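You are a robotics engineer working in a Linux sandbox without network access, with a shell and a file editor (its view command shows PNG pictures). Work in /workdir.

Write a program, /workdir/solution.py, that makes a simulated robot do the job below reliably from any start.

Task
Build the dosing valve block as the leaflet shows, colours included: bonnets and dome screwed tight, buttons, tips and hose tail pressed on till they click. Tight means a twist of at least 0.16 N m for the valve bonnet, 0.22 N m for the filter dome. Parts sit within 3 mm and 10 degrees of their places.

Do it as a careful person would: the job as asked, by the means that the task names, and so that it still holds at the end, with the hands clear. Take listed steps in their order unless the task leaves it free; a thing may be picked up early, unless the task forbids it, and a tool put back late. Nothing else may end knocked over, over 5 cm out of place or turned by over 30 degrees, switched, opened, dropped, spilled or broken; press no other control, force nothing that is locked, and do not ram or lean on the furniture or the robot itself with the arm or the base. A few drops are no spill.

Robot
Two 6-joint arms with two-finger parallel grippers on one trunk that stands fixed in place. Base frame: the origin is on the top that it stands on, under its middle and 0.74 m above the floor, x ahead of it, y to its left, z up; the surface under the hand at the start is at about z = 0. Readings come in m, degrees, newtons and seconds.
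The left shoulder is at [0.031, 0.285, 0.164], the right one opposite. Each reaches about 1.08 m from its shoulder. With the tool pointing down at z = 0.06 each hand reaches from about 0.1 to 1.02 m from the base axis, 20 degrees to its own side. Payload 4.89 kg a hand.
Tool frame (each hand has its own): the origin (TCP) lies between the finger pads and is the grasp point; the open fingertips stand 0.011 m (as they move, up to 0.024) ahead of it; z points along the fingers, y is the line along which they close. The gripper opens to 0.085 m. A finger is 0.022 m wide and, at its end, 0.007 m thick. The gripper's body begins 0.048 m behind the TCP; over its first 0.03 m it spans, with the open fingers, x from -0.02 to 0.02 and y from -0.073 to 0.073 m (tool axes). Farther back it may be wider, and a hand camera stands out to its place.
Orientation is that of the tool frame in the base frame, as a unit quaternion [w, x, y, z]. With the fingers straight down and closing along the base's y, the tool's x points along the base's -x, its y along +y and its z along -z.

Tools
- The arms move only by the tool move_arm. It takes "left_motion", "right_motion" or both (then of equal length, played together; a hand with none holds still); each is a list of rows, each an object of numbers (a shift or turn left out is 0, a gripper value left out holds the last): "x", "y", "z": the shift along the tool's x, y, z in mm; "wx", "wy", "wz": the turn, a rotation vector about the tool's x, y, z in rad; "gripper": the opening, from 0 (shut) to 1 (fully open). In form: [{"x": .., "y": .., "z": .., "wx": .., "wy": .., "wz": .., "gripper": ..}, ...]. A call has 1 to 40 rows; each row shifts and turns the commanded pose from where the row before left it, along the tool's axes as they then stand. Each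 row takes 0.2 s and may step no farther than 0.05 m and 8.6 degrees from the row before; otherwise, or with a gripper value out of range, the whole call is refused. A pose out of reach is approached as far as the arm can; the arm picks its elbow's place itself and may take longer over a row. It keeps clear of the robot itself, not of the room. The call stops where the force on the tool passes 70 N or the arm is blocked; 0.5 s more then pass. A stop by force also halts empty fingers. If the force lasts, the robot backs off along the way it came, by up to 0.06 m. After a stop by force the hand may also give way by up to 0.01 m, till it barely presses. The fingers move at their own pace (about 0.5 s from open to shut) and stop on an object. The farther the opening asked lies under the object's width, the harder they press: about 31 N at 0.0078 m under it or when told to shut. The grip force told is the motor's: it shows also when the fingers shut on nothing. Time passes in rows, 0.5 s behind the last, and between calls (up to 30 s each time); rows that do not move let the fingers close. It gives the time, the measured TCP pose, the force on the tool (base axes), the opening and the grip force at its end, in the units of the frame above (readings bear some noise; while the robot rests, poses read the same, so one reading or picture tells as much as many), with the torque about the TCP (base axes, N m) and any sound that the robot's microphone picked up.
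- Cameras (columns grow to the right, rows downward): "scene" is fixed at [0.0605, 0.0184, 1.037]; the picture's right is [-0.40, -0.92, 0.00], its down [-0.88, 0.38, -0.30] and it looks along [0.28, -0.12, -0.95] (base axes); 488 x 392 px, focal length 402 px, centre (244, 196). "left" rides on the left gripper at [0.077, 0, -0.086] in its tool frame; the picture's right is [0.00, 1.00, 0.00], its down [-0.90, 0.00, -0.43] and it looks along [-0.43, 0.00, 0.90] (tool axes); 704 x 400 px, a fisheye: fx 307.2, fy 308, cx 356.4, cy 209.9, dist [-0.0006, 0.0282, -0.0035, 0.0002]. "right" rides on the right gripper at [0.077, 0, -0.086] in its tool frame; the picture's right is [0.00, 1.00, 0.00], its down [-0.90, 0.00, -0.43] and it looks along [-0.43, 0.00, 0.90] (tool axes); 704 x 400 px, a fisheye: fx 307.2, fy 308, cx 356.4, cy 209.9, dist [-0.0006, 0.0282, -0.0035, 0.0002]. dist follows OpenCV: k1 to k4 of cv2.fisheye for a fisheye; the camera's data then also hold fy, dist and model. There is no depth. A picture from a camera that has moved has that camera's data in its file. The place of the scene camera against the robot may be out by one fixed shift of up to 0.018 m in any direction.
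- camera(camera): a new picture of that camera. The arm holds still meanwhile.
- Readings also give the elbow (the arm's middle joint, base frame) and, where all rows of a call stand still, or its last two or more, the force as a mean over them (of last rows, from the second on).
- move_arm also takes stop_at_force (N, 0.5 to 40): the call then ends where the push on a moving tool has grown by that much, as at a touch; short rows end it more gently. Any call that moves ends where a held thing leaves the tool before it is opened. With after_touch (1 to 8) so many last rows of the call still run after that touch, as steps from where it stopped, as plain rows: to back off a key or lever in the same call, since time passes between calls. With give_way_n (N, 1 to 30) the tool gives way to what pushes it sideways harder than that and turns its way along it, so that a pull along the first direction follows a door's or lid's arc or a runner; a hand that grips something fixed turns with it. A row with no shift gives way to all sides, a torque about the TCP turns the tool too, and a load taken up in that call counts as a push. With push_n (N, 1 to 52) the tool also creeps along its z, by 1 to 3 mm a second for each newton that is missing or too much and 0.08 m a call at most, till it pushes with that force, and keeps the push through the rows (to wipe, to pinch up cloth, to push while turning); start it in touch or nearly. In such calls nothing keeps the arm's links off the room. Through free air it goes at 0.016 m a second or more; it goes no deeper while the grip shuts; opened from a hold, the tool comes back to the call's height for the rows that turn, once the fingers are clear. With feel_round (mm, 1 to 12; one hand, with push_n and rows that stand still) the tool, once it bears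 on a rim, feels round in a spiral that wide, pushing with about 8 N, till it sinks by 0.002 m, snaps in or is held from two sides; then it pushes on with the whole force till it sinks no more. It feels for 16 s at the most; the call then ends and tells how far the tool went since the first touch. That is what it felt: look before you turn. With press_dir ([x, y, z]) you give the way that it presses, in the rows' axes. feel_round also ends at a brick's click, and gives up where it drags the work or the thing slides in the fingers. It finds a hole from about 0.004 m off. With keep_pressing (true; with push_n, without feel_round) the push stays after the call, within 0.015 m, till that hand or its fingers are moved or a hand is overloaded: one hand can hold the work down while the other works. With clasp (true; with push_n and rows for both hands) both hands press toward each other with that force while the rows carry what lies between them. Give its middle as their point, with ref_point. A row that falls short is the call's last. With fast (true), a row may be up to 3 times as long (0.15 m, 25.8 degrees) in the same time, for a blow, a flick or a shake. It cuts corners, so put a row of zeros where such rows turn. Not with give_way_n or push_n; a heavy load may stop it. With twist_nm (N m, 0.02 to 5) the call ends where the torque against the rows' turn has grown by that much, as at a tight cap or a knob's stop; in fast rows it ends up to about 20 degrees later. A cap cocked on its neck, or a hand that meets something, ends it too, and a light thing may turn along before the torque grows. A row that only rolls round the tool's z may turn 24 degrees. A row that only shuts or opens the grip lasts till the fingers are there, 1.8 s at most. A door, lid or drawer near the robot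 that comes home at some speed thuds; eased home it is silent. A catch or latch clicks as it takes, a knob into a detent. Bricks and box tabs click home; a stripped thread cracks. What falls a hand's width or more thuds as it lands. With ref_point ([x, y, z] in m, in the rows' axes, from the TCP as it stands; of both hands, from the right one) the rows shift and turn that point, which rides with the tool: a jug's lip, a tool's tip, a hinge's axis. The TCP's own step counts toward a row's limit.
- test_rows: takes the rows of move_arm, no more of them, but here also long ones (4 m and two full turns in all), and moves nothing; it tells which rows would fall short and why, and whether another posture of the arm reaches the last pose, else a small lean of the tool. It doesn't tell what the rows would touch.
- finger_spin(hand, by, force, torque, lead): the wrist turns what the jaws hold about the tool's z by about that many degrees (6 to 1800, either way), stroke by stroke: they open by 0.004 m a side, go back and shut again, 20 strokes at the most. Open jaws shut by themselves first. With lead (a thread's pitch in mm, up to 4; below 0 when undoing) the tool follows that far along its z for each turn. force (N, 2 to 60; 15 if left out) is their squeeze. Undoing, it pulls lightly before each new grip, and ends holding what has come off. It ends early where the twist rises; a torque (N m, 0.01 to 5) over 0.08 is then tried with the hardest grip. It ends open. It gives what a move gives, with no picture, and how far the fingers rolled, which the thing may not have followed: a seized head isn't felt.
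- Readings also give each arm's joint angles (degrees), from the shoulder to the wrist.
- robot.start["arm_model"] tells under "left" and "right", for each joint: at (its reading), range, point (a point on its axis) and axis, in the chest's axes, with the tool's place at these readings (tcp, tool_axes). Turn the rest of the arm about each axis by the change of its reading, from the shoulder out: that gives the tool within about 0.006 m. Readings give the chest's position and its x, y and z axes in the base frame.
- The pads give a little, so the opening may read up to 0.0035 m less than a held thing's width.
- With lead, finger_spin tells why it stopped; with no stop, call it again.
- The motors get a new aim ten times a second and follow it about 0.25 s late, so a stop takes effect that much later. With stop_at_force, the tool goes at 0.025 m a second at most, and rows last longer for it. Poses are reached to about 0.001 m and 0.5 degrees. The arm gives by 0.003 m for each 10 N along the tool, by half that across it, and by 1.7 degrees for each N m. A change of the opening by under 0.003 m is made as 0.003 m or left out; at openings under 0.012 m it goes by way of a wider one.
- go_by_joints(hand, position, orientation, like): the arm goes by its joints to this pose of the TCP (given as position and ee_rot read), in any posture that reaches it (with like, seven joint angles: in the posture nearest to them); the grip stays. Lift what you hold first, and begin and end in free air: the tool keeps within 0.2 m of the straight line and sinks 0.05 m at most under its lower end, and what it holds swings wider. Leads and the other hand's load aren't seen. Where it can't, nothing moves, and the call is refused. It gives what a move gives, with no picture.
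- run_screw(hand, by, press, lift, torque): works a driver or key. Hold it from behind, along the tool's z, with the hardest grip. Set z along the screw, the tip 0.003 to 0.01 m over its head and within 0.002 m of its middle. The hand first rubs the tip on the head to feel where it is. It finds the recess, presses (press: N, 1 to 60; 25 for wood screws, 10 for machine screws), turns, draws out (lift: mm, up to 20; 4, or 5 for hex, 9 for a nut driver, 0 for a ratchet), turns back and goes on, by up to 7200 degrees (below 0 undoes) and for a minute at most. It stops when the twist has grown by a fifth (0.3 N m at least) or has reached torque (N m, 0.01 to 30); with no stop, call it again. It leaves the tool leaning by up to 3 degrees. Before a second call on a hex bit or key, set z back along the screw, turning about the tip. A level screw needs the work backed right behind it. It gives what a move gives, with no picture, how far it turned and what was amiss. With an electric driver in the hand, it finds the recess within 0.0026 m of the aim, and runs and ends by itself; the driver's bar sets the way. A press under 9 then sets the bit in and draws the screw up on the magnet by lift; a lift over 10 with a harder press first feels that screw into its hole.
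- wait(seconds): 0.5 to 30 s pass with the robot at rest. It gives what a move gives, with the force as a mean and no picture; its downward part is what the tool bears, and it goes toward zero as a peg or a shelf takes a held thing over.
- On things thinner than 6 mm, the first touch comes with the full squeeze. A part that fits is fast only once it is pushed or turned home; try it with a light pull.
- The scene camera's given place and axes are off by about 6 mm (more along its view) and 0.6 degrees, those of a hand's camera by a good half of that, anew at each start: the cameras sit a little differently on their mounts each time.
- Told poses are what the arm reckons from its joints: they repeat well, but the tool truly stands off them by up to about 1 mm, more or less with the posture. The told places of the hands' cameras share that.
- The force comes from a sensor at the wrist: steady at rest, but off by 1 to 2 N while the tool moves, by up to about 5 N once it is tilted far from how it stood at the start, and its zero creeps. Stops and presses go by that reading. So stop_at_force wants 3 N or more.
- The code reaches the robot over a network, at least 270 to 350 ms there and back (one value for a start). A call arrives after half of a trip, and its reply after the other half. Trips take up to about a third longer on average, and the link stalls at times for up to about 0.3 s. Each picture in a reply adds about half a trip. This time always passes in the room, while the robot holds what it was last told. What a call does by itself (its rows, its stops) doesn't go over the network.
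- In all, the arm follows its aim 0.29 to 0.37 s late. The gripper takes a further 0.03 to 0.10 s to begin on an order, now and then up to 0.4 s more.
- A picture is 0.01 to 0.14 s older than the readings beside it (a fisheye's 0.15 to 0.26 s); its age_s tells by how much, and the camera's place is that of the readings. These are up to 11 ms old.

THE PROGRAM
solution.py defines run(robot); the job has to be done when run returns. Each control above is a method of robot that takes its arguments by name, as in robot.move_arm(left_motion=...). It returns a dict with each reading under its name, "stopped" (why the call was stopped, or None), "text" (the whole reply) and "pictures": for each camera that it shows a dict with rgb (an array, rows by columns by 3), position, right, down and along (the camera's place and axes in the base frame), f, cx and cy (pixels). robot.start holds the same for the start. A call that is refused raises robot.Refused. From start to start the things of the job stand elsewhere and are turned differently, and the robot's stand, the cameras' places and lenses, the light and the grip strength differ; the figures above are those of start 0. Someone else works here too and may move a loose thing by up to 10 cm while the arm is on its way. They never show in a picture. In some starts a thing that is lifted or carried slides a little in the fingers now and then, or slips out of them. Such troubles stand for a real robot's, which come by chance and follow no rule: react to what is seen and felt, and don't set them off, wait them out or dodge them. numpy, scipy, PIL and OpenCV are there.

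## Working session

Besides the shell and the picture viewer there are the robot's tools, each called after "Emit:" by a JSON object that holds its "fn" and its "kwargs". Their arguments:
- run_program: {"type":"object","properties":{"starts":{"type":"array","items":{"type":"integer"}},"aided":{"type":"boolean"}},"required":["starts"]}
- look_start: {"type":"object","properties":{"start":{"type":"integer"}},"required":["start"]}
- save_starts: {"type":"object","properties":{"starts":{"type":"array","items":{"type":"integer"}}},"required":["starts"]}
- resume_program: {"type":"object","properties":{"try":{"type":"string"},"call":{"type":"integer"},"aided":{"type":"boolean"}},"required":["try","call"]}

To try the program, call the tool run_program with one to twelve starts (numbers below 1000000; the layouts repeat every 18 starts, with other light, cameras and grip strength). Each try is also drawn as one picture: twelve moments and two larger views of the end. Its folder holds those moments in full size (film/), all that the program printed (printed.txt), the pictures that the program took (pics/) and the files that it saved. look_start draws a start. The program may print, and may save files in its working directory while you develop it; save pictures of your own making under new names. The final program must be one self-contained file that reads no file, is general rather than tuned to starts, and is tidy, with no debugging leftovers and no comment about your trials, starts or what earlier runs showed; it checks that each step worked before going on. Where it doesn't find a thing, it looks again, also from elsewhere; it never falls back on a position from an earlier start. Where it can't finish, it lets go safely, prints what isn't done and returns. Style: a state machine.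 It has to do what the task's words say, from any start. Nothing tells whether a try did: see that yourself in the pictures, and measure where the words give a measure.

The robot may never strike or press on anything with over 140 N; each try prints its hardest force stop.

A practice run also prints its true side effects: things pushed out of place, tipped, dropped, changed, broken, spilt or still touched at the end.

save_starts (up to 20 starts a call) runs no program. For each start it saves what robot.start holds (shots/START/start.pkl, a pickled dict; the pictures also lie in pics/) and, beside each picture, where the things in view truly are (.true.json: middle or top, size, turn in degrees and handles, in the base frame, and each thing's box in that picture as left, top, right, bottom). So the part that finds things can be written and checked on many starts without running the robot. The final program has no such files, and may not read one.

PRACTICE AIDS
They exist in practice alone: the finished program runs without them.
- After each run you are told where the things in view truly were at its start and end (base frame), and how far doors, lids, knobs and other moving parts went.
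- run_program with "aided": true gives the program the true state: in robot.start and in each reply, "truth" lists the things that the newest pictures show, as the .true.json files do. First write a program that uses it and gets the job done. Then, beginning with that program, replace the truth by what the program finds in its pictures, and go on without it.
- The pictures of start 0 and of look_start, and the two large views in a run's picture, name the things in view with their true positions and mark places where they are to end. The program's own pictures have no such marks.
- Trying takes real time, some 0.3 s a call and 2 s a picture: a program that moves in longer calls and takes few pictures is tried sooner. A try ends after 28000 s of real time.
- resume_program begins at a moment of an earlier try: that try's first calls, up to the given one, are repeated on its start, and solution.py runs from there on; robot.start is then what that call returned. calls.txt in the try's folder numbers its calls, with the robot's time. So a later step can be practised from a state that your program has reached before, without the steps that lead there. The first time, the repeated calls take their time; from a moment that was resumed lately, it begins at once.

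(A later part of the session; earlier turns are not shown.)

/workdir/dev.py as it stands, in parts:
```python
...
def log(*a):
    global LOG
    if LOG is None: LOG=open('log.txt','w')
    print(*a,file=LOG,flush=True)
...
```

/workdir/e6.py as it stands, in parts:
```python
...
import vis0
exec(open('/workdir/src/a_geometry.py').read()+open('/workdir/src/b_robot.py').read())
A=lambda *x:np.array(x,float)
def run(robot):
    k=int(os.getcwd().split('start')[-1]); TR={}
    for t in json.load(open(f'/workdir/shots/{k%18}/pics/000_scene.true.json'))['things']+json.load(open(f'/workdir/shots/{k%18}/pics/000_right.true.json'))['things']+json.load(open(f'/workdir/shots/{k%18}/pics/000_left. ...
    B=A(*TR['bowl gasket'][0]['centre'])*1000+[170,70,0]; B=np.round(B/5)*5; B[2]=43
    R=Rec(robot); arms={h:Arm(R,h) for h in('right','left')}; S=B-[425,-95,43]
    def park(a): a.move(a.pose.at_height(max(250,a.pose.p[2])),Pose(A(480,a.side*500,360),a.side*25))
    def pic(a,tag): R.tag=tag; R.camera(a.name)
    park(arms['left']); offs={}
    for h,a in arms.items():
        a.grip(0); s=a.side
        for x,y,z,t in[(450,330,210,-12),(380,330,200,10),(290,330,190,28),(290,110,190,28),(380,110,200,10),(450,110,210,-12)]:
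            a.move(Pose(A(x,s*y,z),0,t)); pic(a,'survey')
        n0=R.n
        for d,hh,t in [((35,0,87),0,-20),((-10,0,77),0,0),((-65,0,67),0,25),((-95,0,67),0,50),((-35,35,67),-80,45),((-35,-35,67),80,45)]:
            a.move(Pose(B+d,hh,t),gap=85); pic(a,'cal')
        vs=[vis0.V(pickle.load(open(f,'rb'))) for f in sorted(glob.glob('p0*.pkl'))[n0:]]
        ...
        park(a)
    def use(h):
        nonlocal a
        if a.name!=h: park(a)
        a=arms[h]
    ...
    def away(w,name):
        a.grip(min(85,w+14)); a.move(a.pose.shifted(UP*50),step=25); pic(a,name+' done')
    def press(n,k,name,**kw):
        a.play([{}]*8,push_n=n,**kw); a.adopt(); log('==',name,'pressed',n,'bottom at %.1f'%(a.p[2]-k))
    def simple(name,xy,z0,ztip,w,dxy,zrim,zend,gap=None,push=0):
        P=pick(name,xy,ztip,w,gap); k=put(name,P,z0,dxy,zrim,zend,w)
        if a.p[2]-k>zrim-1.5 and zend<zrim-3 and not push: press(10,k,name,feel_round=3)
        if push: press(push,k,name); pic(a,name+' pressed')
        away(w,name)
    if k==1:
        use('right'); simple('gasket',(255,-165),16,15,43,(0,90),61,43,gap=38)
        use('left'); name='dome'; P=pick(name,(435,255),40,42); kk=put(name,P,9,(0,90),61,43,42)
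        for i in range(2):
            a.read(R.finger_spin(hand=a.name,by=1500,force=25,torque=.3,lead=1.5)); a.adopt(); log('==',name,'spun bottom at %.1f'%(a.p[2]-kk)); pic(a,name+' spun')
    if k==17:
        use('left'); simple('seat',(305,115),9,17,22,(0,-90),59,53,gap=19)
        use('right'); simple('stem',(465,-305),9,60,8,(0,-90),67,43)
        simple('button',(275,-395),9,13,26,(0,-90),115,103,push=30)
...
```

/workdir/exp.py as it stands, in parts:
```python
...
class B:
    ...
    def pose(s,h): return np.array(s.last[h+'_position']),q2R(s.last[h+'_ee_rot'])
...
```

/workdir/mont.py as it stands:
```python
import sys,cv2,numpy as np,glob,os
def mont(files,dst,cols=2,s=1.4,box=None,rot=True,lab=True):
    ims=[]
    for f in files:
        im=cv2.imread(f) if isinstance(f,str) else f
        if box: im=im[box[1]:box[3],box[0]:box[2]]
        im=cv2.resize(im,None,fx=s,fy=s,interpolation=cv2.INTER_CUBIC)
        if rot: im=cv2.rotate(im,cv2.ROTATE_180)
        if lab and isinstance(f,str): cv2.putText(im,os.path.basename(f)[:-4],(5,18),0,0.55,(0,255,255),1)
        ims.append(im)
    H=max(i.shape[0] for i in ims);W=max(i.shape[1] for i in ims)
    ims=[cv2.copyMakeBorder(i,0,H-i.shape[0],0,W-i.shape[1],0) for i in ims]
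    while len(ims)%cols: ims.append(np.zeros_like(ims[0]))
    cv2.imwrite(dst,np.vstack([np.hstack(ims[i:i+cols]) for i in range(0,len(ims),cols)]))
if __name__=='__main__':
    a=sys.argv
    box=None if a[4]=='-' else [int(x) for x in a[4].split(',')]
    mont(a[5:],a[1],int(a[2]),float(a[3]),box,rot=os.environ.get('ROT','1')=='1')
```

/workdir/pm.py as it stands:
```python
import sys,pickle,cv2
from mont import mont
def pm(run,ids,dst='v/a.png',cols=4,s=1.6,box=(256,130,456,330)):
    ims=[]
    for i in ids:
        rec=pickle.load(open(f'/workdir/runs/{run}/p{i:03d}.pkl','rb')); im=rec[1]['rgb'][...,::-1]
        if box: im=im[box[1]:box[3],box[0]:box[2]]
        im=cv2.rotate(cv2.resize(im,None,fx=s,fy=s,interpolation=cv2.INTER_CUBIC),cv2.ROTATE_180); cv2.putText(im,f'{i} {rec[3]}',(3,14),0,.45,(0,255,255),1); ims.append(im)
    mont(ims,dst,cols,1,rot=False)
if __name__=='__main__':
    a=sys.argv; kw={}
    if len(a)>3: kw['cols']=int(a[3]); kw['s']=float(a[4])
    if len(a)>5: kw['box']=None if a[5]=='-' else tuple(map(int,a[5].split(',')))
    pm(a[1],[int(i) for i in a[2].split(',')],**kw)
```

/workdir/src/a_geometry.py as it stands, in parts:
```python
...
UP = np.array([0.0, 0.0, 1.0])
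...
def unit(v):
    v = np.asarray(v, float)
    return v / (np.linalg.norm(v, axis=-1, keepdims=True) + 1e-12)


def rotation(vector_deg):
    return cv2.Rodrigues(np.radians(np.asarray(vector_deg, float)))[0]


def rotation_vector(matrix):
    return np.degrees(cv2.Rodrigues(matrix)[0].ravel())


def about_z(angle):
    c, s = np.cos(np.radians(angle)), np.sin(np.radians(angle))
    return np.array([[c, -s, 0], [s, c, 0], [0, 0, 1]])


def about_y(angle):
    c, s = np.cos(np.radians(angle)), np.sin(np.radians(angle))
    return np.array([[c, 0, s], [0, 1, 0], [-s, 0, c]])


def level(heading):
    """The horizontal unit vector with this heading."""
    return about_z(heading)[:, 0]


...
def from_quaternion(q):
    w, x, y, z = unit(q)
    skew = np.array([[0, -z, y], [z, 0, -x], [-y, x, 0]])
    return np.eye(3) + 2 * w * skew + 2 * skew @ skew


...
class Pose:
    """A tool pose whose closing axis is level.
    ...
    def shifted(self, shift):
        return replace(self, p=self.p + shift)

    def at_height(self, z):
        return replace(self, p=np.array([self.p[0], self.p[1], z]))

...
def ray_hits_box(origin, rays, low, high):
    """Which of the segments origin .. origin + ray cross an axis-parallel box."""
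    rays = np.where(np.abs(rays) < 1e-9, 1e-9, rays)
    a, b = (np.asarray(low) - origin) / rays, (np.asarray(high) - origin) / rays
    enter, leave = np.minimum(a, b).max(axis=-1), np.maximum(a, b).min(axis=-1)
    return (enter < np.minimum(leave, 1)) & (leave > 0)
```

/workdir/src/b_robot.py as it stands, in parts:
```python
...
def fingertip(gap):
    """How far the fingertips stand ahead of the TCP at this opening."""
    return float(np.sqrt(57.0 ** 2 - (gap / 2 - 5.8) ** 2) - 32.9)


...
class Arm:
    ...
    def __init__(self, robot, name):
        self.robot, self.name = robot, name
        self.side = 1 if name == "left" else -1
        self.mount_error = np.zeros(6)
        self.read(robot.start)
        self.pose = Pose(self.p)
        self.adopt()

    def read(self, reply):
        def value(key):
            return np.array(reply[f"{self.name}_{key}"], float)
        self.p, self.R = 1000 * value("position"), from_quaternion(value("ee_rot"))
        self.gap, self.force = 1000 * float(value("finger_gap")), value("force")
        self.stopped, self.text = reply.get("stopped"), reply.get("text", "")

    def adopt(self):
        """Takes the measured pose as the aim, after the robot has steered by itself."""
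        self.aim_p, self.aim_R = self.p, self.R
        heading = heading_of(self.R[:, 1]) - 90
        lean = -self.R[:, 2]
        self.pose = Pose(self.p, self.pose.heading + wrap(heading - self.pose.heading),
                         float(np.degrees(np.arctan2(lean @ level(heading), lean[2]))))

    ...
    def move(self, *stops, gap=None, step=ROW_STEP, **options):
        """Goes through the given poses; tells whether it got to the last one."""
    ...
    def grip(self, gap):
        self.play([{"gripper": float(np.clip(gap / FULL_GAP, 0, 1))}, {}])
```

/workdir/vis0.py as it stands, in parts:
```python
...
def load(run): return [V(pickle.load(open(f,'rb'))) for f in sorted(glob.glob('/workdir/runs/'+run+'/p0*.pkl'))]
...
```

View /workdir/v/a.png

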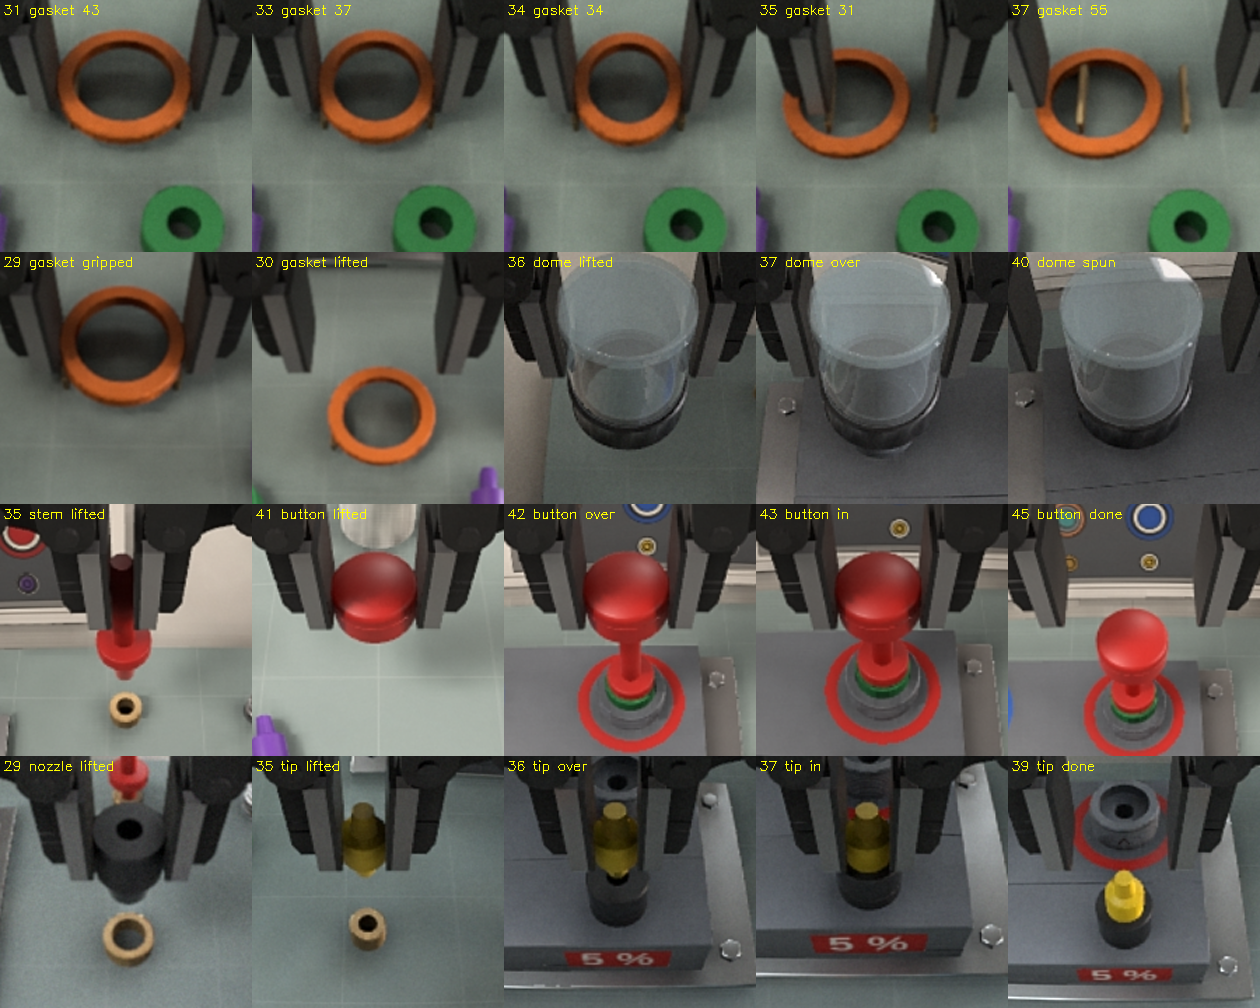

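```bash
cd /workdir; python - <<'EOF'
s=open('e6.py').read()
i=s.index("    park(arms['left']); offs={}"); j=s.index("    def use(h):"); k=s.index("    if k==1:")
s=s[:i]+"    park(arms['left']); a=arms['right']; offs={'left':A(0,0,0),'right':A(0,0,0)}\n"+s[j:k]+'''    def gasket(h,ztip,gap,dy=0,w=43):
        P=Pose(A(255,-165,ztip+fingertip(gap))+S+dy*level(h+90),h); a.move(P.at_height(170),P.shifted(UP*10),gap=w+12); a.move(P); pic(a,'down'); a.grip(gap); pic(a,'gripped'); a.move(P.shifted(UP*30),step=10); pic(a,'lifted')
        kk=P.p[2]-16; T=Pose(B+[0,90,18+kk]+dy*level(h+90),h); a.move(a.pose.at_height(120),T.at_height(120),T.shifted(UP*3)); pic(a,'over')
        a.move(T.shifted(-UP*20),stop_at_force=3,step=4); log('== bottom',a.p[2]-kk); pic(a,'in'); a.grip(w+5); pic(a,'open'); a.move(a.pose.shifted(UP*50)); pic(a,'done')
    if k==0: gasket(0,11.5,41)
    if k==1: gasket(90,11,41)
    if k==4: gasket(90,11,36)
    if k==5: gasket(90,14,6,dy=16.7,w=6)
    if k==3:
        use('left'); simple('nozzle',(385,115),9,31,22,(-52,0),43,26)
        simple('tip',(255,45),11,25,14,(-52,0),61,50,push=12)
        a.grip(0); a.move(Pose(B+[-52,0,38+24+3])); a.move(a.pose.shifted(-UP*8),stop_at_force=4); press(30,0,'top')
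'''
open('e7.py','w').write(s)
EOF
cp e7.py solution.py
```

```text
(no output)
```

Emit:
{"fn": "run_program", "kwargs": {"starts": [0,1,4,5,3]}}

```text
start 0: the program ran to its end; ended at 25 s after 16 calls; force stops 0; side effects: none; picture: runs/007_start0/film.png
truly, at the start (base frame, m): valve seat middle [0.305, 0.115, 0.016], turned -90.0 degrees; blue valve stem middle [0.431, 0.095, 0.045], turned -94.0 degrees; valve spring middle [0.494, -0.081, 0.019], turned 122.0 degrees; white nozzle middle [0.4, 0.136, 0.027], turned 38.0 degrees; valve seat middle [0.146, -0.242, 0.007], turned 100.0 degrees; red valve stem middle [0.465, -0.305, 0.045], turned -90.0 degrees; valve spring middle [0.465, -0.375, 0.019], turned -90.0 degrees; black nozzle middle [0.385, -0.305, 0.027], turned -90.0 degrees; inlet filter middle [0.175, -0.181, 0.021], turned -30.0 degrees; bowl gasket middle [0.255, -0.165, 0.019], turned -90.0 degrees; valve bonnet middle [0.358, 0.195, 0.029], turned 26.0 degrees; blue valve button middle [0.275, 0.205, 0.017], turned -90.0 degrees; yellow metering tip middle [0.255, 0.045, 0.026], turned -90.0 degrees; valve bonnet middle [0.365, -0.395, 0.035], turned -90.0 degrees; red valve button middle [0.275, -0.395, 0.017], turned -90.0 degrees; purple metering tip middle [0.291, -0.231, 0.016], turned 75.0 degrees
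truly, at the end (base frame, m): valve seat middle [0.305, 0.115, 0.016], turned -90.0 degrees; blue valve stem middle [0.431, 0.095, 0.045], turned -94.0 degrees; valve spring middle [0.494, -0.081, 0.019], turned 122.0 degrees; white nozzle middle [0.4, 0.136, 0.027], turned 38.0 degrees; valve seat middle [0.146, -0.242, 0.007], turned 100.0 degrees; red valve stem middle [0.465, -0.305, 0.045], turned -90.0 degrees; valve spring middle [0.465, -0.375, 0.019], turned -90.0 degrees; black nozzle middle [0.385, -0.305, 0.027], turned -90.0 degrees; inlet filter middle [0.175, -0.181, 0.021], turned -30.0 degrees; bowl gasket middle [0.309, -0.114, 0.012], turned -90.0 degrees; valve bonnet middle [0.369, 0.174, 0.029], turned -62.0 degrees; blue valve button middle [0.275, 0.205, 0.017], turned -90.0 degrees; yellow metering tip middle [0.255, 0.045, 0.026], turned -90.0 degrees; valve bonnet middle [0.365, -0.395, 0.035], turned -90.0 degrees; red valve button middle [0.275, -0.395, 0.017], turned -90.0 degrees; purple metering tip middle [0.292, -0.231, 0.016], turned -14.0 degrees

start 1: the program ran to its end; ended at 27 s after 16 calls; force stops 0; side effects: none; picture: runs/007_start1/film.png
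truly, at the start (base frame, m): valve seat middle [0.305, 0.165, 0.016], turned -90.0 degrees; blue valve stem middle [0.413, 0.22, 0.045], turned -86.0 degrees; valve spring middle [0.494, 0.199, 0.019], turned 16.0 degrees; white nozzle middle [0.35, 0.186, 0.027], turned -46.0 degrees; valve seat middle [0.216, -0.06, 0.016], turned -148.0 degrees; red valve stem middle [0.465, -0.255, 0.045], turned -90.0 degrees; valve spring middle [0.465, -0.325, 0.019], turned -90.0 degrees; black nozzle middle [0.385, -0.255, 0.027], turned -90.0 degrees; inlet filter middle [0.323, -0.298, 0.03], turned 126.0 degrees; bowl gasket middle [0.255, -0.115, 0.019], turned -90.0 degrees; valve bonnet middle [0.365, 0.255, 0.035], turned -90.0 degrees; blue valve button middle [0.275, 0.255, 0.017], turned -90.0 degrees; yellow metering tip middle [0.255, 0.095, 0.026], turned -90.0 degrees; valve bonnet middle [0.365, -0.345, 0.035], turned -90.0 degrees; red valve button middle [0.275, -0.345, 0.017], turned -90.0 degrees; purple metering tip middle [0.218, -0.16, 0.016], turned 176.0 degrees
truly, at the end (base frame, m): valve seat middle [0.305, 0.165, 0.016], turned -90.0 degrees; blue valve stem middle [0.413, 0.22, 0.045], turned -85.0 degrees; valve spring middle [0.494, 0.199, 0.019], turned 16.0 degrees; white nozzle middle [0.35, 0.186, 0.027], turned -46.0 degrees; valve seat middle [0.216, -0.06, 0.016], turned -148.0 degrees; red valve stem middle [0.465, -0.255, 0.045], turned -90.0 degrees; valve spring middle [0.465, -0.325, 0.019], turned -90.0 degrees; black nozzle middle [0.385, -0.255, 0.027], turned -90.0 degrees; inlet filter middle [0.323, -0.298, 0.03], turned 126.0 degrees; bowl gasket middle [0.283, -0.09, 0.015], turned -90.0 degrees; valve bonnet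 middle [0.365, 0.255, 0.035], turned -90.0 degrees; blue valve button middle [0.275, 0.255, 0.017], turned -90.0 degrees; yellow metering tip middle [0.255, 0.095, 0.026], turned -90.0 degrees; valve bonnet middle [0.365, -0.345, 0.035], turned -90.0 degrees; red valve button middle [0.275, -0.345, 0.017], turned -90.0 degrees; purple metering tip middle [0.218, -0.161, 0.016], turned -95.0 degrees

start 4: the program ran to its end; ended at 26 s after 16 calls; force stops 0; side effects: none; picture: runs/007_start4/film.png
truly, at the start (base frame, m): valve seat middle [0.305, 0.215, 0.016], turned -90.0 degrees; blue valve stem middle [0.355, 0.226, 0.045], turned 158.0 degrees; valve spring middle [0.463, 0.27, 0.019], turned -105.0 degrees; white nozzle middle [0.426, 0.229, 0.027], turned 38.0 degrees; valve seat middle [0.135, -0.209, 0.007], turned 128.0 degrees; red valve stem middle [0.465, -0.205, 0.045], turned -90.0 degrees; valve spring middle [0.465, -0.275, 0.019], turned -90.0 degrees; black nozzle middle [0.385, -0.205, 0.027], turned -90.0 degrees; inlet filter middle [0.168, -0.042, 0.021], turned 160.0 degrees; bowl gasket middle [0.255, -0.065, 0.019], turned -90.0 degrees; valve bonnet middle [0.553, 0.309, 0.02], turned 13.0 degrees; blue valve button middle [0.275, 0.305, 0.017], turned -90.0 degrees; yellow metering tip middle [0.255, 0.145, 0.026], turned -90.0 degrees; valve bonnet middle [0.365, -0.295, 0.035], turned -90.0 degrees; red valve button middle [0.275, -0.295, 0.017], turned -90.0 degrees; purple metering tip middle [0.223, -0.208, 0.016], turned -118.0 degrees
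truly, at the end (base frame, m): valve seat middle [0.305, 0.215, 0.016], turned -90.0 degrees; blue valve stem middle [0.355, 0.226, 0.045], turned 157.0 degrees; valve spring middle [0.463, 0.27, 0.019], turned -105.0 degrees; white nozzle middle [0.426, 0.229, 0.027], turned 38.0 degrees; valve seat middle [0.135, -0.209, 0.007], turned 128.0 degrees; red valve stem middle [0.465, -0.205, 0.045], turned -90.0 degrees; valve spring middle [0.465, -0.275, 0.019], turned -90.0 degrees; black nozzle middle [0.385, -0.205, 0.027], turned -90.0 degrees; inlet filter middle [0.168, -0.042, 0.021], turned 160.0 degrees; bowl gasket middle [0.255, -0.065, 0.019], turned -90.0 degrees; valve bonnet middle [0.553, 0.309, 0.02], turned 13.0 degrees; blue valve button middle [0.275, 0.305, 0.017], turned -90.0 degrees; yellow metering tip middle [0.255, 0.145, 0.026], turned -90.0 degrees; valve bonnet middle [0.365, -0.295, 0.035], turned -90.0 degrees; red valve button middle [0.275, -0.295, 0.017], turned -90.0 degrees; purple metering tip middle [0.227, -0.21, 0.016], turned -29.0 degrees

start 5: the program ran to its end; ended at 25 s after 16 calls; force stops 0; side effects: none; picture: runs/007_start5/film.png
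truly, at the start (base frame, m): valve seat middle [0.305, 0.115, 0.016], turned -90.0 degrees; blue valve stem middle [0.491, -0.075, 0.045], turned 40.0 degrees; valve spring middle [0.497, 0.083, 0.019], turned -153.0 degrees; white nozzle middle [0.419, 0.206, 0.027], turned 165.0 degrees; valve seat middle [0.196, -0.22, 0.016], turned 63.0 degrees; red valve stem middle [0.465, -0.305, 0.045], turned -90.0 degrees; valve spring middle [0.465, -0.375, 0.019], turned -90.0 degrees; black nozzle middle [0.385, -0.305, 0.027], turned -90.0 degrees; inlet filter middle [0.321, -0.235, 0.03], turned -167.0 degrees; bowl gasket middle [0.255, -0.165, 0.019], turned -90.0 degrees; valve bonnet middle [0.553, 0.174, 0.02], turned -123.0 degrees; blue valve button middle [0.275, 0.205, 0.017], turned -90.0 degrees; yellow metering tip middle [0.255, 0.045, 0.026], turned -90.0 degrees; valve bonnet middle [0.365, -0.395, 0.035], turned -90.0 degrees; red valve button middle [0.275, -0.395, 0.017], turned -90.0 degrees; purple metering tip middle [0.179, -0.138, 0.007], turned 138.0 degrees
truly, at the end (base frame, m): valve seat middle [0.305, 0.115, 0.016], turned -90.0 degrees; blue valve stem middle [0.491, -0.075, 0.045], turned 40.0 degrees; valve spring middle [0.497, 0.083, 0.019], turned -153.0 degrees; white nozzle middle [0.419, 0.206, 0.027], turned 165.0 degrees; valve seat middle [0.196, -0.22, 0.016], turned 63.0 degrees; red valve stem middle [0.465, -0.305, 0.045], turned -90.0 degrees; valve spring middle [0.465, -0.375, 0.019], turned -90.0 degrees; black nozzle middle [0.385, -0.305, 0.027], turned -90.0 degrees; inlet filter middle [0.321, -0.235, 0.03], turned -167.0 degrees; bowl gasket middle [0.425, -0.005, 0.046], turned -89.0 degrees; valve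 bonnet middle [0.553, 0.174, 0.02], turned -123.0 degrees; blue valve button middle [0.275, 0.205, 0.017], turned -90.0 degrees; yellow metering tip middle [0.255, 0.045, 0.026], turned -90.0 degrees; valve bonnet middle [0.365, -0.395, 0.035], turned -90.0 degrees; red valve button middle [0.275, -0.395, 0.017], turned -90.0 degrees; purple metering tip middle [0.179, -0.138, 0.007], turned 138.0 degrees

start 3: the program ran to its end; ended at 59 s after 36 calls; force stops 0; side effects: dv tip0 is still touched; picture: runs/007_start3/film.png
truly, at the start (base frame, m): valve seat middle [0.305, 0.115, 0.016], turned -90.0 degrees; blue valve stem middle [0.493, -0.114, 0.045], turned -111.0 degrees; valve spring middle [0.429, 0.11, 0.019], turned -20.0 degrees; white nozzle middle [0.385, 0.115, 0.027], turned -90.0 degrees; valve seat middle [0.207, -0.18, 0.016], turned -14.0 degrees; red valve stem middle [0.465, -0.305, 0.045], turned -90.0 degrees; valve spring middle [0.465, -0.375, 0.019], turned -90.0 degrees; black nozzle middle [0.385, -0.305, 0.027], turned -90.0 degrees; inlet filter middle [0.219, -0.273, 0.03], turned 98.0 degrees; bowl gasket middle [0.255, -0.165, 0.019], turned -90.0 degrees; valve bonnet middle [0.398, 0.166, 0.029], turned -66.0 degrees; blue valve button middle [0.275, 0.205, 0.017], turned -90.0 degrees; yellow metering tip middle [0.255, 0.045, 0.026], turned -90.0 degrees; valve bonnet middle [0.365, -0.395, 0.035], turned -90.0 degrees; red valve button middle [0.275, -0.395, 0.017], turned -90.0 degrees; purple metering tip middle [0.206, -0.124, 0.016], turned 177.0 degrees
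truly, at the end (base frame, m): valve seat middle [0.305, 0.115, 0.016], turned -90.0 degrees; blue valve stem middle [0.493, -0.114, 0.045], turned -111.0 degrees; valve spring middle [0.429, 0.11, 0.019], turned -20.0 degrees; white nozzle middle [0.374, -0.096, 0.043], turned -90.0 degrees; valve seat middle [0.207, -0.18, 0.016], turned -14.0 degrees; red valve stem middle [0.465, -0.305, 0.045], turned -90.0 degrees; valve spring middle [0.465, -0.375, 0.019], turned -90.0 degrees; black nozzle middle [0.385, -0.305, 0.027], turned -90.0 degrees; inlet filter middle [0.219, -0.273, 0.03], turned 98.0 degrees; bowl gasket middle [0.255, -0.165, 0.019], turned -90.0 degrees; valve bonnet middle [0.426, 0.18, 0.029], turned 28.0 degrees; blue valve button middle [0.275, 0.205, 0.017], turned -90.0 degrees; yellow metering tip middle [0.374, -0.096, 0.065], turned -90.0 degrees; valve bonnet middle [0.365, -0.395, 0.035], turned -90.0 degrees; red valve button middle [0.275, -0.395, 0.017], turned -90.0 degrees; purple metering tip middle [0.206, -0.125, 0.016], turned -94.0 degrees
```

```bash
cd /workdir; for k in 4 5; do grep -v pic runs/007_start$k/log.txt | tail -7 | cut -c1-200; done;  grep -E '==|push|TOUCH|heard' runs/007_start3/log.txt | cut -c1-200; python - <<'EOF'
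from pm import *
import cv2,numpy as np
B=(256,130,476,330)
pm('007_start4',[2,3,4,5,6,7],'v/m0.png',6,1,B)
pm('007_start5',[2,3,4,5,6,7],'v/m1.png',6,1,B)
cv2.imwrite('v/a.png',np.vstack([cv2.imread(f'v/m{i}.png') for i in range(2)]))
EOF
```

```text
#5 19/11s move_a r [254.5 -65.2  34. ] F [0.  0.2 1.2] Tz 0.01 g 36.4/0   
#7 29/13s move_a r [254.5 -65.1  63.6] F [-0.2  0.1 -0.2] Tz -0.02 g 36.0/0   
#9 39/18s move_a r [424.9  95.2  82.3] F [-0.1  0.4  0.6] Tz 0.02 g 36.0/0   
#11 47/21s move_a r [424.9  95.4  65.7] F [0.2 0.1 1.7] Tz 0.03 g 36.0/0 {'stop_at_force': 3} stopped in row 7 (right hand): TOUCH 
== bottom 47.920919547822976
#13 56/23s move_a r [424.8  95.3  65.7] F [0.  0.3 0.5] Tz 0.02 g 48.0/0   
#15 60/25s move_a r [425.   95.2 115.4] F [-0.1  0.3 -0.7] Tz -0.01 g 48.0/0   
#5 18/11s move_a r [ 238.5 -165.1   38.5] F [-0.3 -0.2  1. ] Tz 0.02 g 9.2/22   
#7 25/14s move_a r [ 238.2 -165.    68. ] F [ 0.3 -0.1 -0.8] Tz -0.01 g 9.2/23   
#9 35/18s move_a r [407.1  -4.4  86.8] F [-0.1  0.   0.5] Tz 0.00 g 9.2/23   
#11 41/20s move_a r [408.4  -4.8  84.9] F [ 1.2 -0.4  1.4] Tz 0.00 g 9.2/23 {'stop_at_force': 3} stopped in row 3 (right hand): TOUCH 
== bottom 62.86881346748516
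#13 50/22s move_a r [408.2  -4.8  84.9] F [ 0.1 -0.7  0.6] Tz 0.01 g 11.2/0   
#15 56/25s move_a r [408.3  -5.  135. ] F [ 0.4 -0.2 -0.7] Tz -0.01 g 11.2/0   
#12 56/23s move_a l [373.1 -95.1  75.9] F [0.7 0.2 0.8] Tz 0.00 g 22.0/28 {'stop_at_force': 5} stopped in row 7 (left hand): TOUCH 
== nozzle bottom at 30.0 expected 26
#26 101/44s move_a l [373.  -95.3  96.7] F [ 0.3  0.4 -0.3] Tz 0.00 g 14.0/28 {'stop_at_force': 5} stopped in row 5 (left hand): TOUCH 
== tip bottom at 58.6 expected 50
#28 112/47s move_a l [373.2 -95.7  89.6] F [-1.1  1.8 11.1] Tz 0.00 g 14.0/27 {'push_n': 12}  heard: snap
== tip pressed 12 bottom at 51.5
#35 130/56s move_a l [373.2 -95.5 105.2] F [0.2 0.4 1.1] Tz 0.01 g 0.0/18 {'stop_at_force': 4} stopped in row 3 (left hand): TOUCH 
#36 139/58s move_a l [374.  -96.2 104.5] F [-1.8  1.1 28.5] Tz 0.01 g 0.0/18 {'push_n': 30}  
== top pressed 30 bottom at 104.5
```

View /workdir/v/a.png

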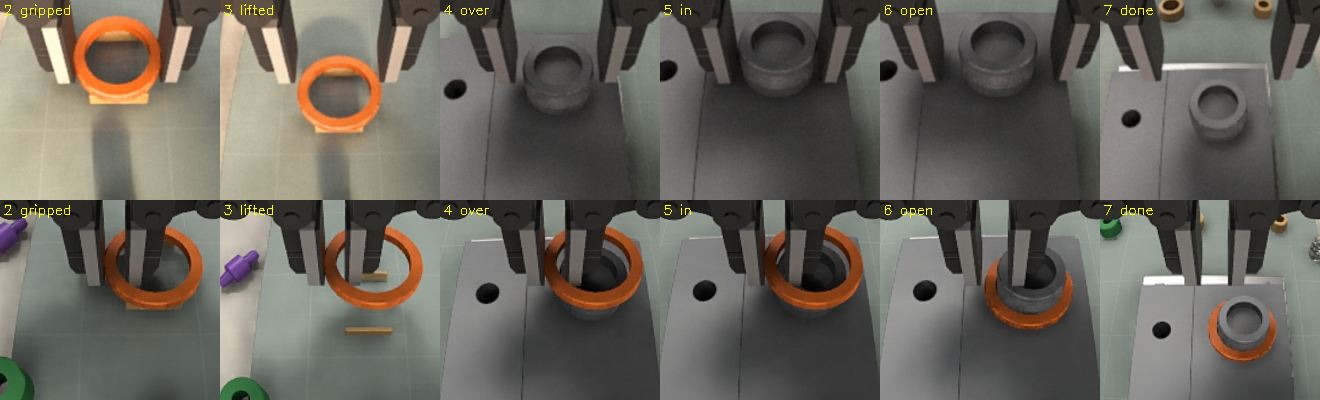

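```bash
cd /workdir; python - <<'EOF'
from pm import *
import cv2,numpy as np,pickle,glob
def ids(run,tag): return [int(f[-7:-4]) for f in sorted(glob.glob(f'runs/{run}/p0*.pkl')) if pickle.load(open(f,'rb'))[3]==tag]
i=ids('006_start4','survey'); print(i)
pm('006_start4',[i[6],i[11],i[5],i[0],i[7],i[10],i[4],i[1],i[8],i[9],i[3],i[2]],'v/a.png',4,.62,None)
EOF
```

```text
[1, 2, 3, 4, 5, 6, 15, 16, 17, 18, 19, 20]
```

View /workdir/v/a.png

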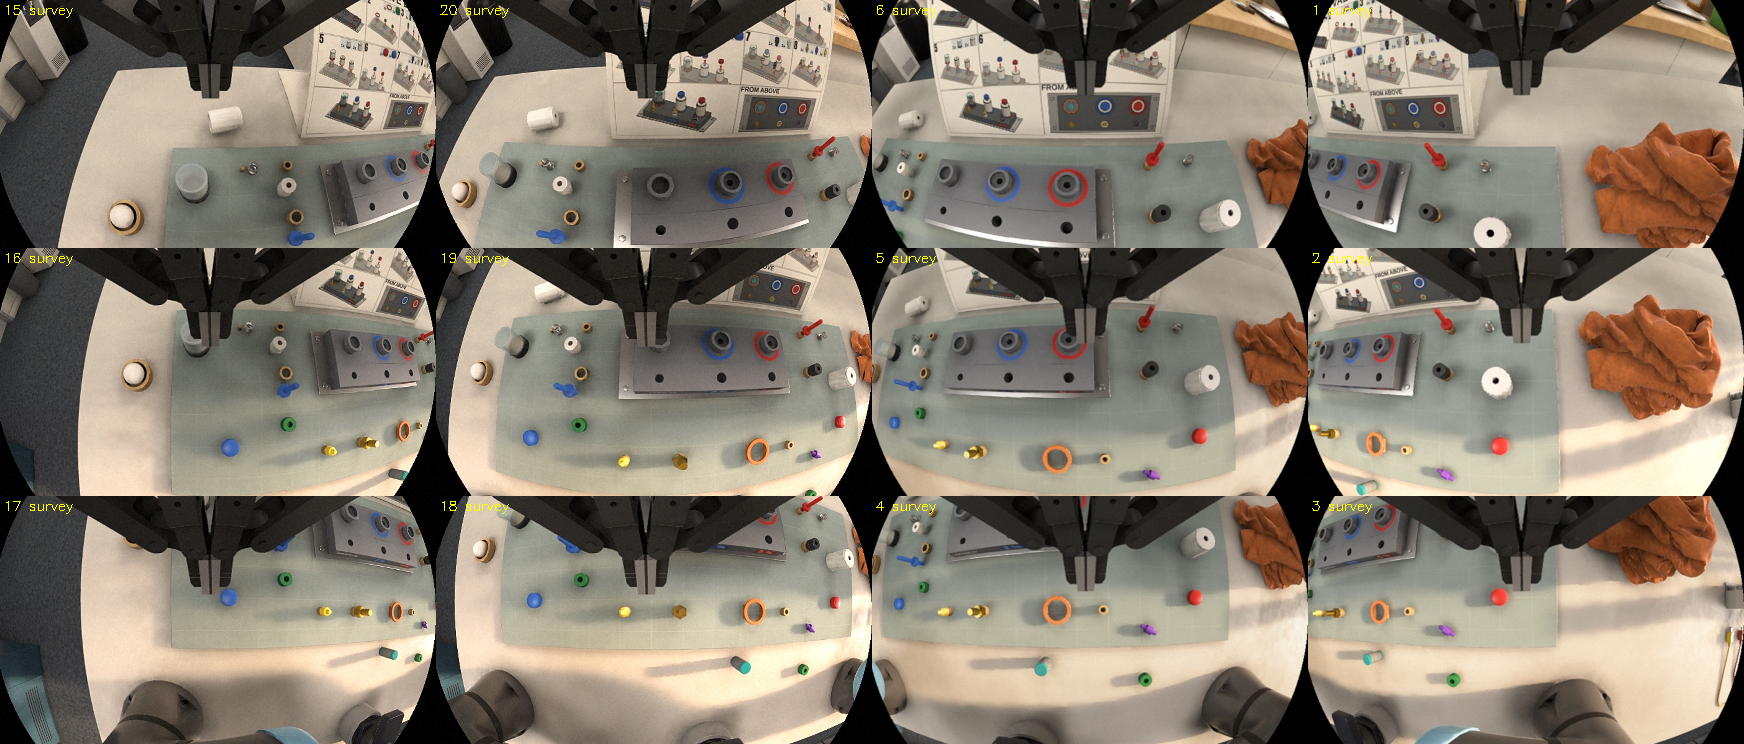

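```bash
cd /workdir; python - <<'EOF'
s=open('src/b_robot.py').read()
s=s.replace("""        self.mount_error = np.zeros(6)
        self.read(robot.start)
        self.pose = Pose(self.p)
        self.adopt()
""","""        self.read(robot.start)
        self.pose = Pose(self.p)
        self.adopt()
        self.camera = Camera(robot.start["pictures"][name], self.p, self.R)
""")
s+='''
    def look(self):
        picture = self.robot.camera(camera=self.name)["pictures"][self.name]
        return View(self.camera, picture, self.p, self.gap)
'''
open('src/b_robot.py','w').write(s)
EOF
cat > src/c_camera.py <<'EOF'


# ---------------------------------------------------------------- pictures

def camera_axes(picture):
    u, _, vt = np.linalg.svd(np.column_stack([picture[key] for key in ("right", "down", "along")]))
    return u @ vt


def smoothstep(value, low, high):
    return np.clip((value - low) / (high - low), 0, 1)


class Camera:
    """A hand camera: its place on the tool as told and as calibrated, and its colour cast."""

    def __init__(self, picture, tool_p, tool_R):
        self.told_R = tool_R.T @ camera_axes(picture)
        self.told_p = tool_R.T @ (1000 * np.array(picture["position"]) - tool_p)
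        self.error = np.zeros(6)        # a shift and a turn in the tool frame
        self.offset = np.zeros(3)       # how far the arm truly stands off its told poses
        self.white = np.zeros(3)        # the logarithm of what a mid grey reads


class View:
    """One picture of a hand camera, with the pose of the tool that it was taken from."""

    def __init__(self, camera, picture, tool_p, gap):
        self.camera, self.told_p, self.gap = camera, tool_p, gap
        self.tool_R = camera_axes(picture) @ camera.told_R.T
        self.focal = np.array([picture["f"], picture["fy"]])
        self.centre = np.array([picture["cx"], picture["cy"]])
        self.lens = picture["dist"]
        self.rgb = np.asarray(picture["rgb"], np.uint8)
        self.size = np.array(self.rgb.shape[1::-1])
        self.maps = {}
        self.update()

    def update(self):
        """Takes over the camera's newest calibration."""
        camera = self.camera
        self.tool_p = self.told_p + camera.offset
        self.eye = self.tool_p + self.tool_R @ (camera.told_p + camera.error[:3])
        self.R = self.tool_R @ rotation(camera.error[3:]) @ camera.told_R

    def project(self, points):
        local = (points - self.eye) @ self.R
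        out = np.hypot(local[..., 0], local[..., 1]) + 1e-9
        angle = np.arctan2(out, local[..., 2])
        bent = angle * np.polyval([*self.lens[::-1], 1], angle ** 2)
        return local[..., :2] * (bent / out)[..., None] * self.focal + self.centre

    def sees(self, points):
        """Which points are inside the picture and not behind the gripper."""
        pixels = self.project(points)
        seen = ((pixels > 5) & (pixels < self.size - 6)).all(axis=-1)
        seen &= np.linalg.norm(pixels - self.size / 2, axis=-1) < self.size[0] / 2 - 12
        eye, rays = (self.eye - self.tool_p) @ self.tool_R, (points - self.eye) @ self.tool_R
        g, t = self.gap / 2, fingertip(self.gap)
        for low, high in (([-12, g - 0.6, -60], [12, g + 15, t + 0.5]),
                          ([-16, g, -90], [16, g + 30, t - 29]),
                          ([-22, 0, -120], [22, 0.5 * g + 55, t - 55])):
            for flip in ([1, 1, 1], [1, -1, 1]):
                seen &= ~ray_hits_box(eye * flip, rays * flip, low, high)
        return seen

    def map(self, name):
        if name not in self.maps:
            self.maps[name] = self.make_map(name).astype(np.float32)
        return self.maps[name]

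    def make_map(self, name):
        if name == "tone":
            return cv2.GaussianBlur(np.sqrt(self.rgb + np.float32(8)), (0, 0), 0.7)
        if name == "grain":
            return self.grain()
        return paint_likeness(name, self)

    def grain(self):
        """The direction of the edges as a vector of the doubled angle, long where they are clear."""
        gx = cv2.Sobel(self.map("tone"), -1, 1, 0, scale=1 / 8)
        gy = cv2.Sobel(self.map("tone"), -1, 0, 1, scale=1 / 8)
        xx, yy, xy = (gx * gx).sum(axis=2), (gy * gy).sum(axis=2), (gx * gy).sum(axis=2)
        return np.dstack([xx - yy, 2 * xy, xx + yy]) / (xx + yy + 0.15 ** 2)[..., None]

    def read(self, name, pixels):
        flat = np.asarray(pixels, np.float32).reshape(len(pixels), -1, 2)
        values = cv2.remap(self.map(name), flat, None, cv2.INTER_LINEAR)
        return values.reshape(pixels.shape[:-1] + values.shape[2:])

    def find_edges(self, points, tangents, reach):
        """Looks across each piece of outline for an edge, up to reach pixels away.

        Gives how far off it lies, whether there is one, and how that distance
        changes as the point moves.
        """
        pixels = self.project(points)
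        slopes = np.stack([self.project(points + 0.1 * e) - pixels for e in np.eye(3)], axis=1) / 0.1
        normals = unit(np.einsum("nk,nkc->nc", tangents, slopes))[:, ::-1] * [1, -1]
        steps = np.arange(-reach - 1, reach + 1.01, 0.5)
        tones = self.read("tone", pixels[:, None] + steps[:, None] * normals[:, None])
        contrast = np.linalg.norm(tones[:, 2:] - tones[:, :-2], axis=-1)
        before, here, after, steps = contrast[:, :-2], contrast[:, 1:-1], contrast[:, 2:], steps[2:-2]
        peaks = (here >= before) & (here > after) & (here > 0.12)
        best = np.argmax(peaks * np.sqrt(here) * np.exp(-0.8 * (steps / reach) ** 2), axis=1)
        before, here, after, found = (a[np.arange(len(best)), best] for a in (before, here, after, peaks))
        offsets = steps[best] + 0.25 * np.clip((before - after) / (before - 2 * here + after - 1e-9), -1, 1)
        return offsets, found, np.einsum("nkc,nc->nk", slopes, normals)


def robust_step(slopes, offsets, scale, spread, strayed):
    """The change of parameters that best explains the offsets, given their prior spread."""
    step = np.zeros(len(spread))
    stiffness = np.diag(1 / np.asarray(spread, float) ** 2)
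    for _ in range(5):
        weights = 1 / (1 + ((offsets - slopes @ step) / scale) ** 2)
        step = np.linalg.solve(slopes.T @ (slopes * weights[:, None]) + stiffness,
                               slopes.T @ (weights * offsets) - stiffness @ strayed)
    return step
EOF
cat > src/d_shapes.py <<'EOF'


# ---------------------------------------------------------------- turned shapes

class Shape:
    """A turned part. Its profile runs from the foot's middle round to the top's middle.

    Each row holds a radius, a height and the paint of the stretch that begins there.
    """

    def __init__(self, name, profile):
        self.name = name
        self.corners = np.array([row[:2] for row in profile], float)
        self.paints = [row[2] for row in profile[:-1]]
        self.radius, self.height = self.corners.max(axis=0)
        self.solid = np.zeros((1000, 400), np.uint8)
        cv2.fillPoly(self.solid, [np.round(10 * self.corners + [0, 100]).astype(np.int32)], 1)
        self.solid = cv2.erode(self.solid, np.ones((5, 5), np.uint8))
        self.looks = {}

    def shows(self, points, eye):
        """Which points of the surface the part doesn't hide itself."""
        walk = points[:, None] + unit(eye - points)[:, None] * np.arange(0.8, 75, 0.8)[:, None]
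        out = np.minimum(10 * np.hypot(walk[..., 0], walk[..., 1]), 399).astype(int)
        return ~self.solid[np.clip(10 * walk[..., 2] + 100, 0, 999).astype(int), out].any(axis=1)

    def look(self, eye_out, eye_up):
        """The outline (points, tangents) and the faces (points, paints) seen from the +x side."""
        slant = round(np.degrees(np.arctan2(eye_out, eye_up - self.height / 2)) / 4)
        far = round(6 * np.log(np.hypot(eye_out, eye_up - self.height / 2)))
        if (slant, far) not in self.looks:
            eye = np.exp(far / 6) * about_y(4 * slant + 0.1)[:, 2] + self.height / 2 * UP
            self.looks[slant, far] = (*self.outline(eye), *self.faces(eye))
        return self.looks[slant, far]

    def outline(self, eye):
        stretches = np.diff(self.corners, axis=0)
        normals = unit(stretches[:, ::-1] * [1, -1])
        spacing = max(1.6, self.radius / 7)
        points, tangents = [], []
        for k, (r, z) in enumerate(self.corners[1:-1], start=1):
            turn = np.linspace(0, 2 * np.pi, max(int(2 * np.pi * r / spacing), 8), endpoint=False)
            below, above = (n[0] * (eye[0] * np.cos(turn) - r) + n[1] * (eye[2] - z) > 0
                            for n in normals[k - 1:k + 1])
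            crease = normals[k - 1] @ normals[k] < 0.5 or self.paints[k - 1] != self.paints[k]
            turn = turn[(below != above) | (below & crease)]
            points.append(round_axis(r, turn, z))
            tangents.append(round_axis(1, turn + np.pi / 2, 0))
        for corner, stretch, normal in zip(self.corners, stretches, normals):
            count = int(np.linalg.norm(stretch) / spacing)
            if normal[0] < 0.05 or not count:
                continue
            r, z = (corner + ((np.arange(count) + 0.5) / count)[:, None] * stretch).T
            cosine = (r - normal[1] / normal[0] * (eye[2] - z)) / eye[0]
            r, z, cosine = (a[abs(cosine) < 1] for a in (r, z, cosine))
            for turn in (np.arccos(cosine), -np.arccos(cosine)):
                points.append(round_axis(r, turn, z))
                tangents.append(unit(round_axis(stretch[0], turn, stretch[1])))
        points, tangents = np.vstack(points), np.vstack(tangents)
        shown = self.shows(points, eye)
        return points[shown], tangents[shown]

    def faces(self, eye):
        stretches = np.diff(self.corners, axis=0)
        areas = np.cumsum(np.linalg.norm(stretches, axis=1) * (self.corners[:-1, 0] + self.corners[1:, 0]))
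        along = np.interp((np.arange(200) + 0.5) / 200, np.append(0, areas) / areas[-1], np.arange(len(self.corners)))
        k, turn = along.astype(int), 2.39996 * np.arange(200)
        r, z = (self.corners[k] + (along - k)[:, None] * stretches[k]).T
        points = round_axis(r, turn, z)
        facing = (unit(round_axis(stretches[k, 1], turn, -stretches[k, 0])) * unit(eye - points)).sum(axis=1)
        paints = np.array(self.paints)[k]
        shown = (facing > 0.3) & self.shows(points, eye) & (paints != "")
        return points[shown], paints[shown]


def round_axis(radius, turn, height):
    return np.stack(np.broadcast_arrays(radius * np.cos(turn), radius * np.sin(turn), height + 0.0), axis=-1)


@dataclass(eq=False)
class Thing:
    """A shape at a place: the middle of its length, and the way from its foot to its top."""
    shape: Shape
    centre: np.ndarray
    axis: np.ndarray
    score: float = 0.0

    def at(self, height):
        """The point on the axis at this height over the foot."""
        return self.centre + (height - self.shape.height / 2) * self.axis

    def seen_from(self, eye):
        foot = self.at(0)
        up = (eye - foot) @ self.axis
        out = eye - foot - up * self.axis + 1e-6
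        axes = np.array([unit(out), np.cross(self.axis, unit(out)), self.axis])
        edges, tangents, faces, paints = self.shape.look(np.linalg.norm(out), up)
        return foot + edges @ axes, tangents @ axes, foot + faces @ axes, paints
EOF
cat > lib.py <<'EOF'
import glob,pickle,json,os,time,sys
SRC=''.join(open(f).read() for f in sorted(glob.glob('/workdir/src/*.py')))
exec(compile(SRC,'SRC','exec'))
np.set_printoptions(suppress=True,linewidth=200,precision=2)
A=lambda *x:np.array(x,float)
def loadrun(run):
    d=f'/workdir/runs/{run}/'; k=int(run.split('start')[1]); cams={}; vs=[]
    for f in sorted(glob.glob(d+'p[0-9]*.pkl')):
        rec=pickle.load(open(f,'rb')); h,pic,r=rec[:3]
        if h not in cams:
            c=Camera.__new__(Camera); c.told_R=about_y(-25.47)@about_z(90); c.told_p=A(77,0,-86); c.error=np.zeros(6); c.offset=np.zeros(3); c.white=np.zeros(3); cams[h]=c
        v=View(cams[h],pic,1000*np.array(r[h+'_position']),1000*r[h+'_finger_gap']); v.tag=rec[3] if len(rec)>3 else ''; v.truth=rec[4] if len(rec)>4 else None; v.h=h; v.n=int(f[-7:-4]); vs.append(v)
    return cams,vs
def crop(v,c,half=28,s=5,things=(),pts=None):
    im=cv2.resize(v.rgb[...,::-1],None,fx=1,fy=1); u=v.project(np.array(c,float)); px=half*307/np.linalg.norm(c-v.eye); k=half*s/px
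    M=np.array([[-k,0,half*s+k*u[0]],[0,-k,half*s+k*u[1]]]); o=cv2.warpAffine(im,M,(2*half*s,2*half*s),flags=cv2.INTER_CUBIC)
    P=[t.seen_from(v.eye)[0] for t in things]+([pts] if pts is not None else [])
    for p in P:
        for q in v.project(p[v.sees(p)])@M[:,:2].T+M[:,2]: cv2.circle(o,tuple(np.round(q).astype(int)),1 if s>3 else 0,(0,255,255),-1)
    return o
def grid(ims,cols,dst='/workdir/v/a.png'):
    from mont import mont
    mont(list(ims),dst,cols,1,rot=False)
EOF
python - <<'EOF'
import pickle
from lib import *
for k in (0,5,9,13,17):
    s=pickle.load(open(f'shots/{k}/start.pkl','rb'))
    for h in('left','right'):
        c=Camera(s['pictures'][h],1000*np.array(s[h+'_position']),from_quaternion(s[h+'_ee_rot'])); print(k,h,c.told_p,rotation_vector(c.told_R@(about_y(-25.47)@about_z(90)).T),s['pictures'][h]['f'],s[h+'_ee_rot'])
ims=[]
for k in (0,1,2,3,5,6,9,11,15,17):
    cams,vs=loadrun(f'006_start{k}')
    for v in vs:
        if 'purple' in v.tag:
            t=[t for t in v.truth if 'purple' in t['name']]
            if t and len(ims)<18: ims.append(crop(v,A(*t[0]['centre'])*1000,22,5))
grid(ims,6)
EOF
```

```text
0 left [ 76.3  -0.9 -86.1] [-0.06 -0.14  0.09] 307.2 [0.0, 0.0, 1.0, 0.0]
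0 right [ 76.4   0.2 -86. ] [-0.06 -0.09  0.11] 307.2 [0.0, 0.0, 1.0, 0.0]
5 left [ 77.67  -0.37 -86.24] [ 0.   -0.04  0.06] 307.2 [-0.001, 0.0, 1.0, -0.001]
5 right [ 77.   -0.9 -86.1] [ 0.01 -0.06  0.02] 307.2 [0.0, 0.0, 1.0, 0.0]
9 left [ 76.3  -1.3 -86.2] [ 0.01 -0.03  0.01] 307.2 [0.0, 0.0, 1.0, 0.0]
9 right [ 76.47  -0.12 -86.45] [-0.02 -0.02  0.05] 307.2 [-0.001, -0.001, 1.0, -0.001]
13 left [ 78.2   -0.73 -86.2 ] [-0.14  0.01  0.02] 307.2 [0.0, 0.001, 1.0, -0.001]
13 right [ 76.7  -0.6 -86.3] [-0.09 -0.01  0.08] 307.2 [0.0, 0.0, 1.0, 0.0]
17 left [ 77.03   0.7  -85.65] [-0.03 -0.05  0.03] 307.2 [0.001, 0.0, 1.0, 0.0]
17 right [ 77.25   0.31 -86.31] [-0.04 -0.05  0.08] 307.2 [0.002, -0.002, 1.0, 0.0]
```

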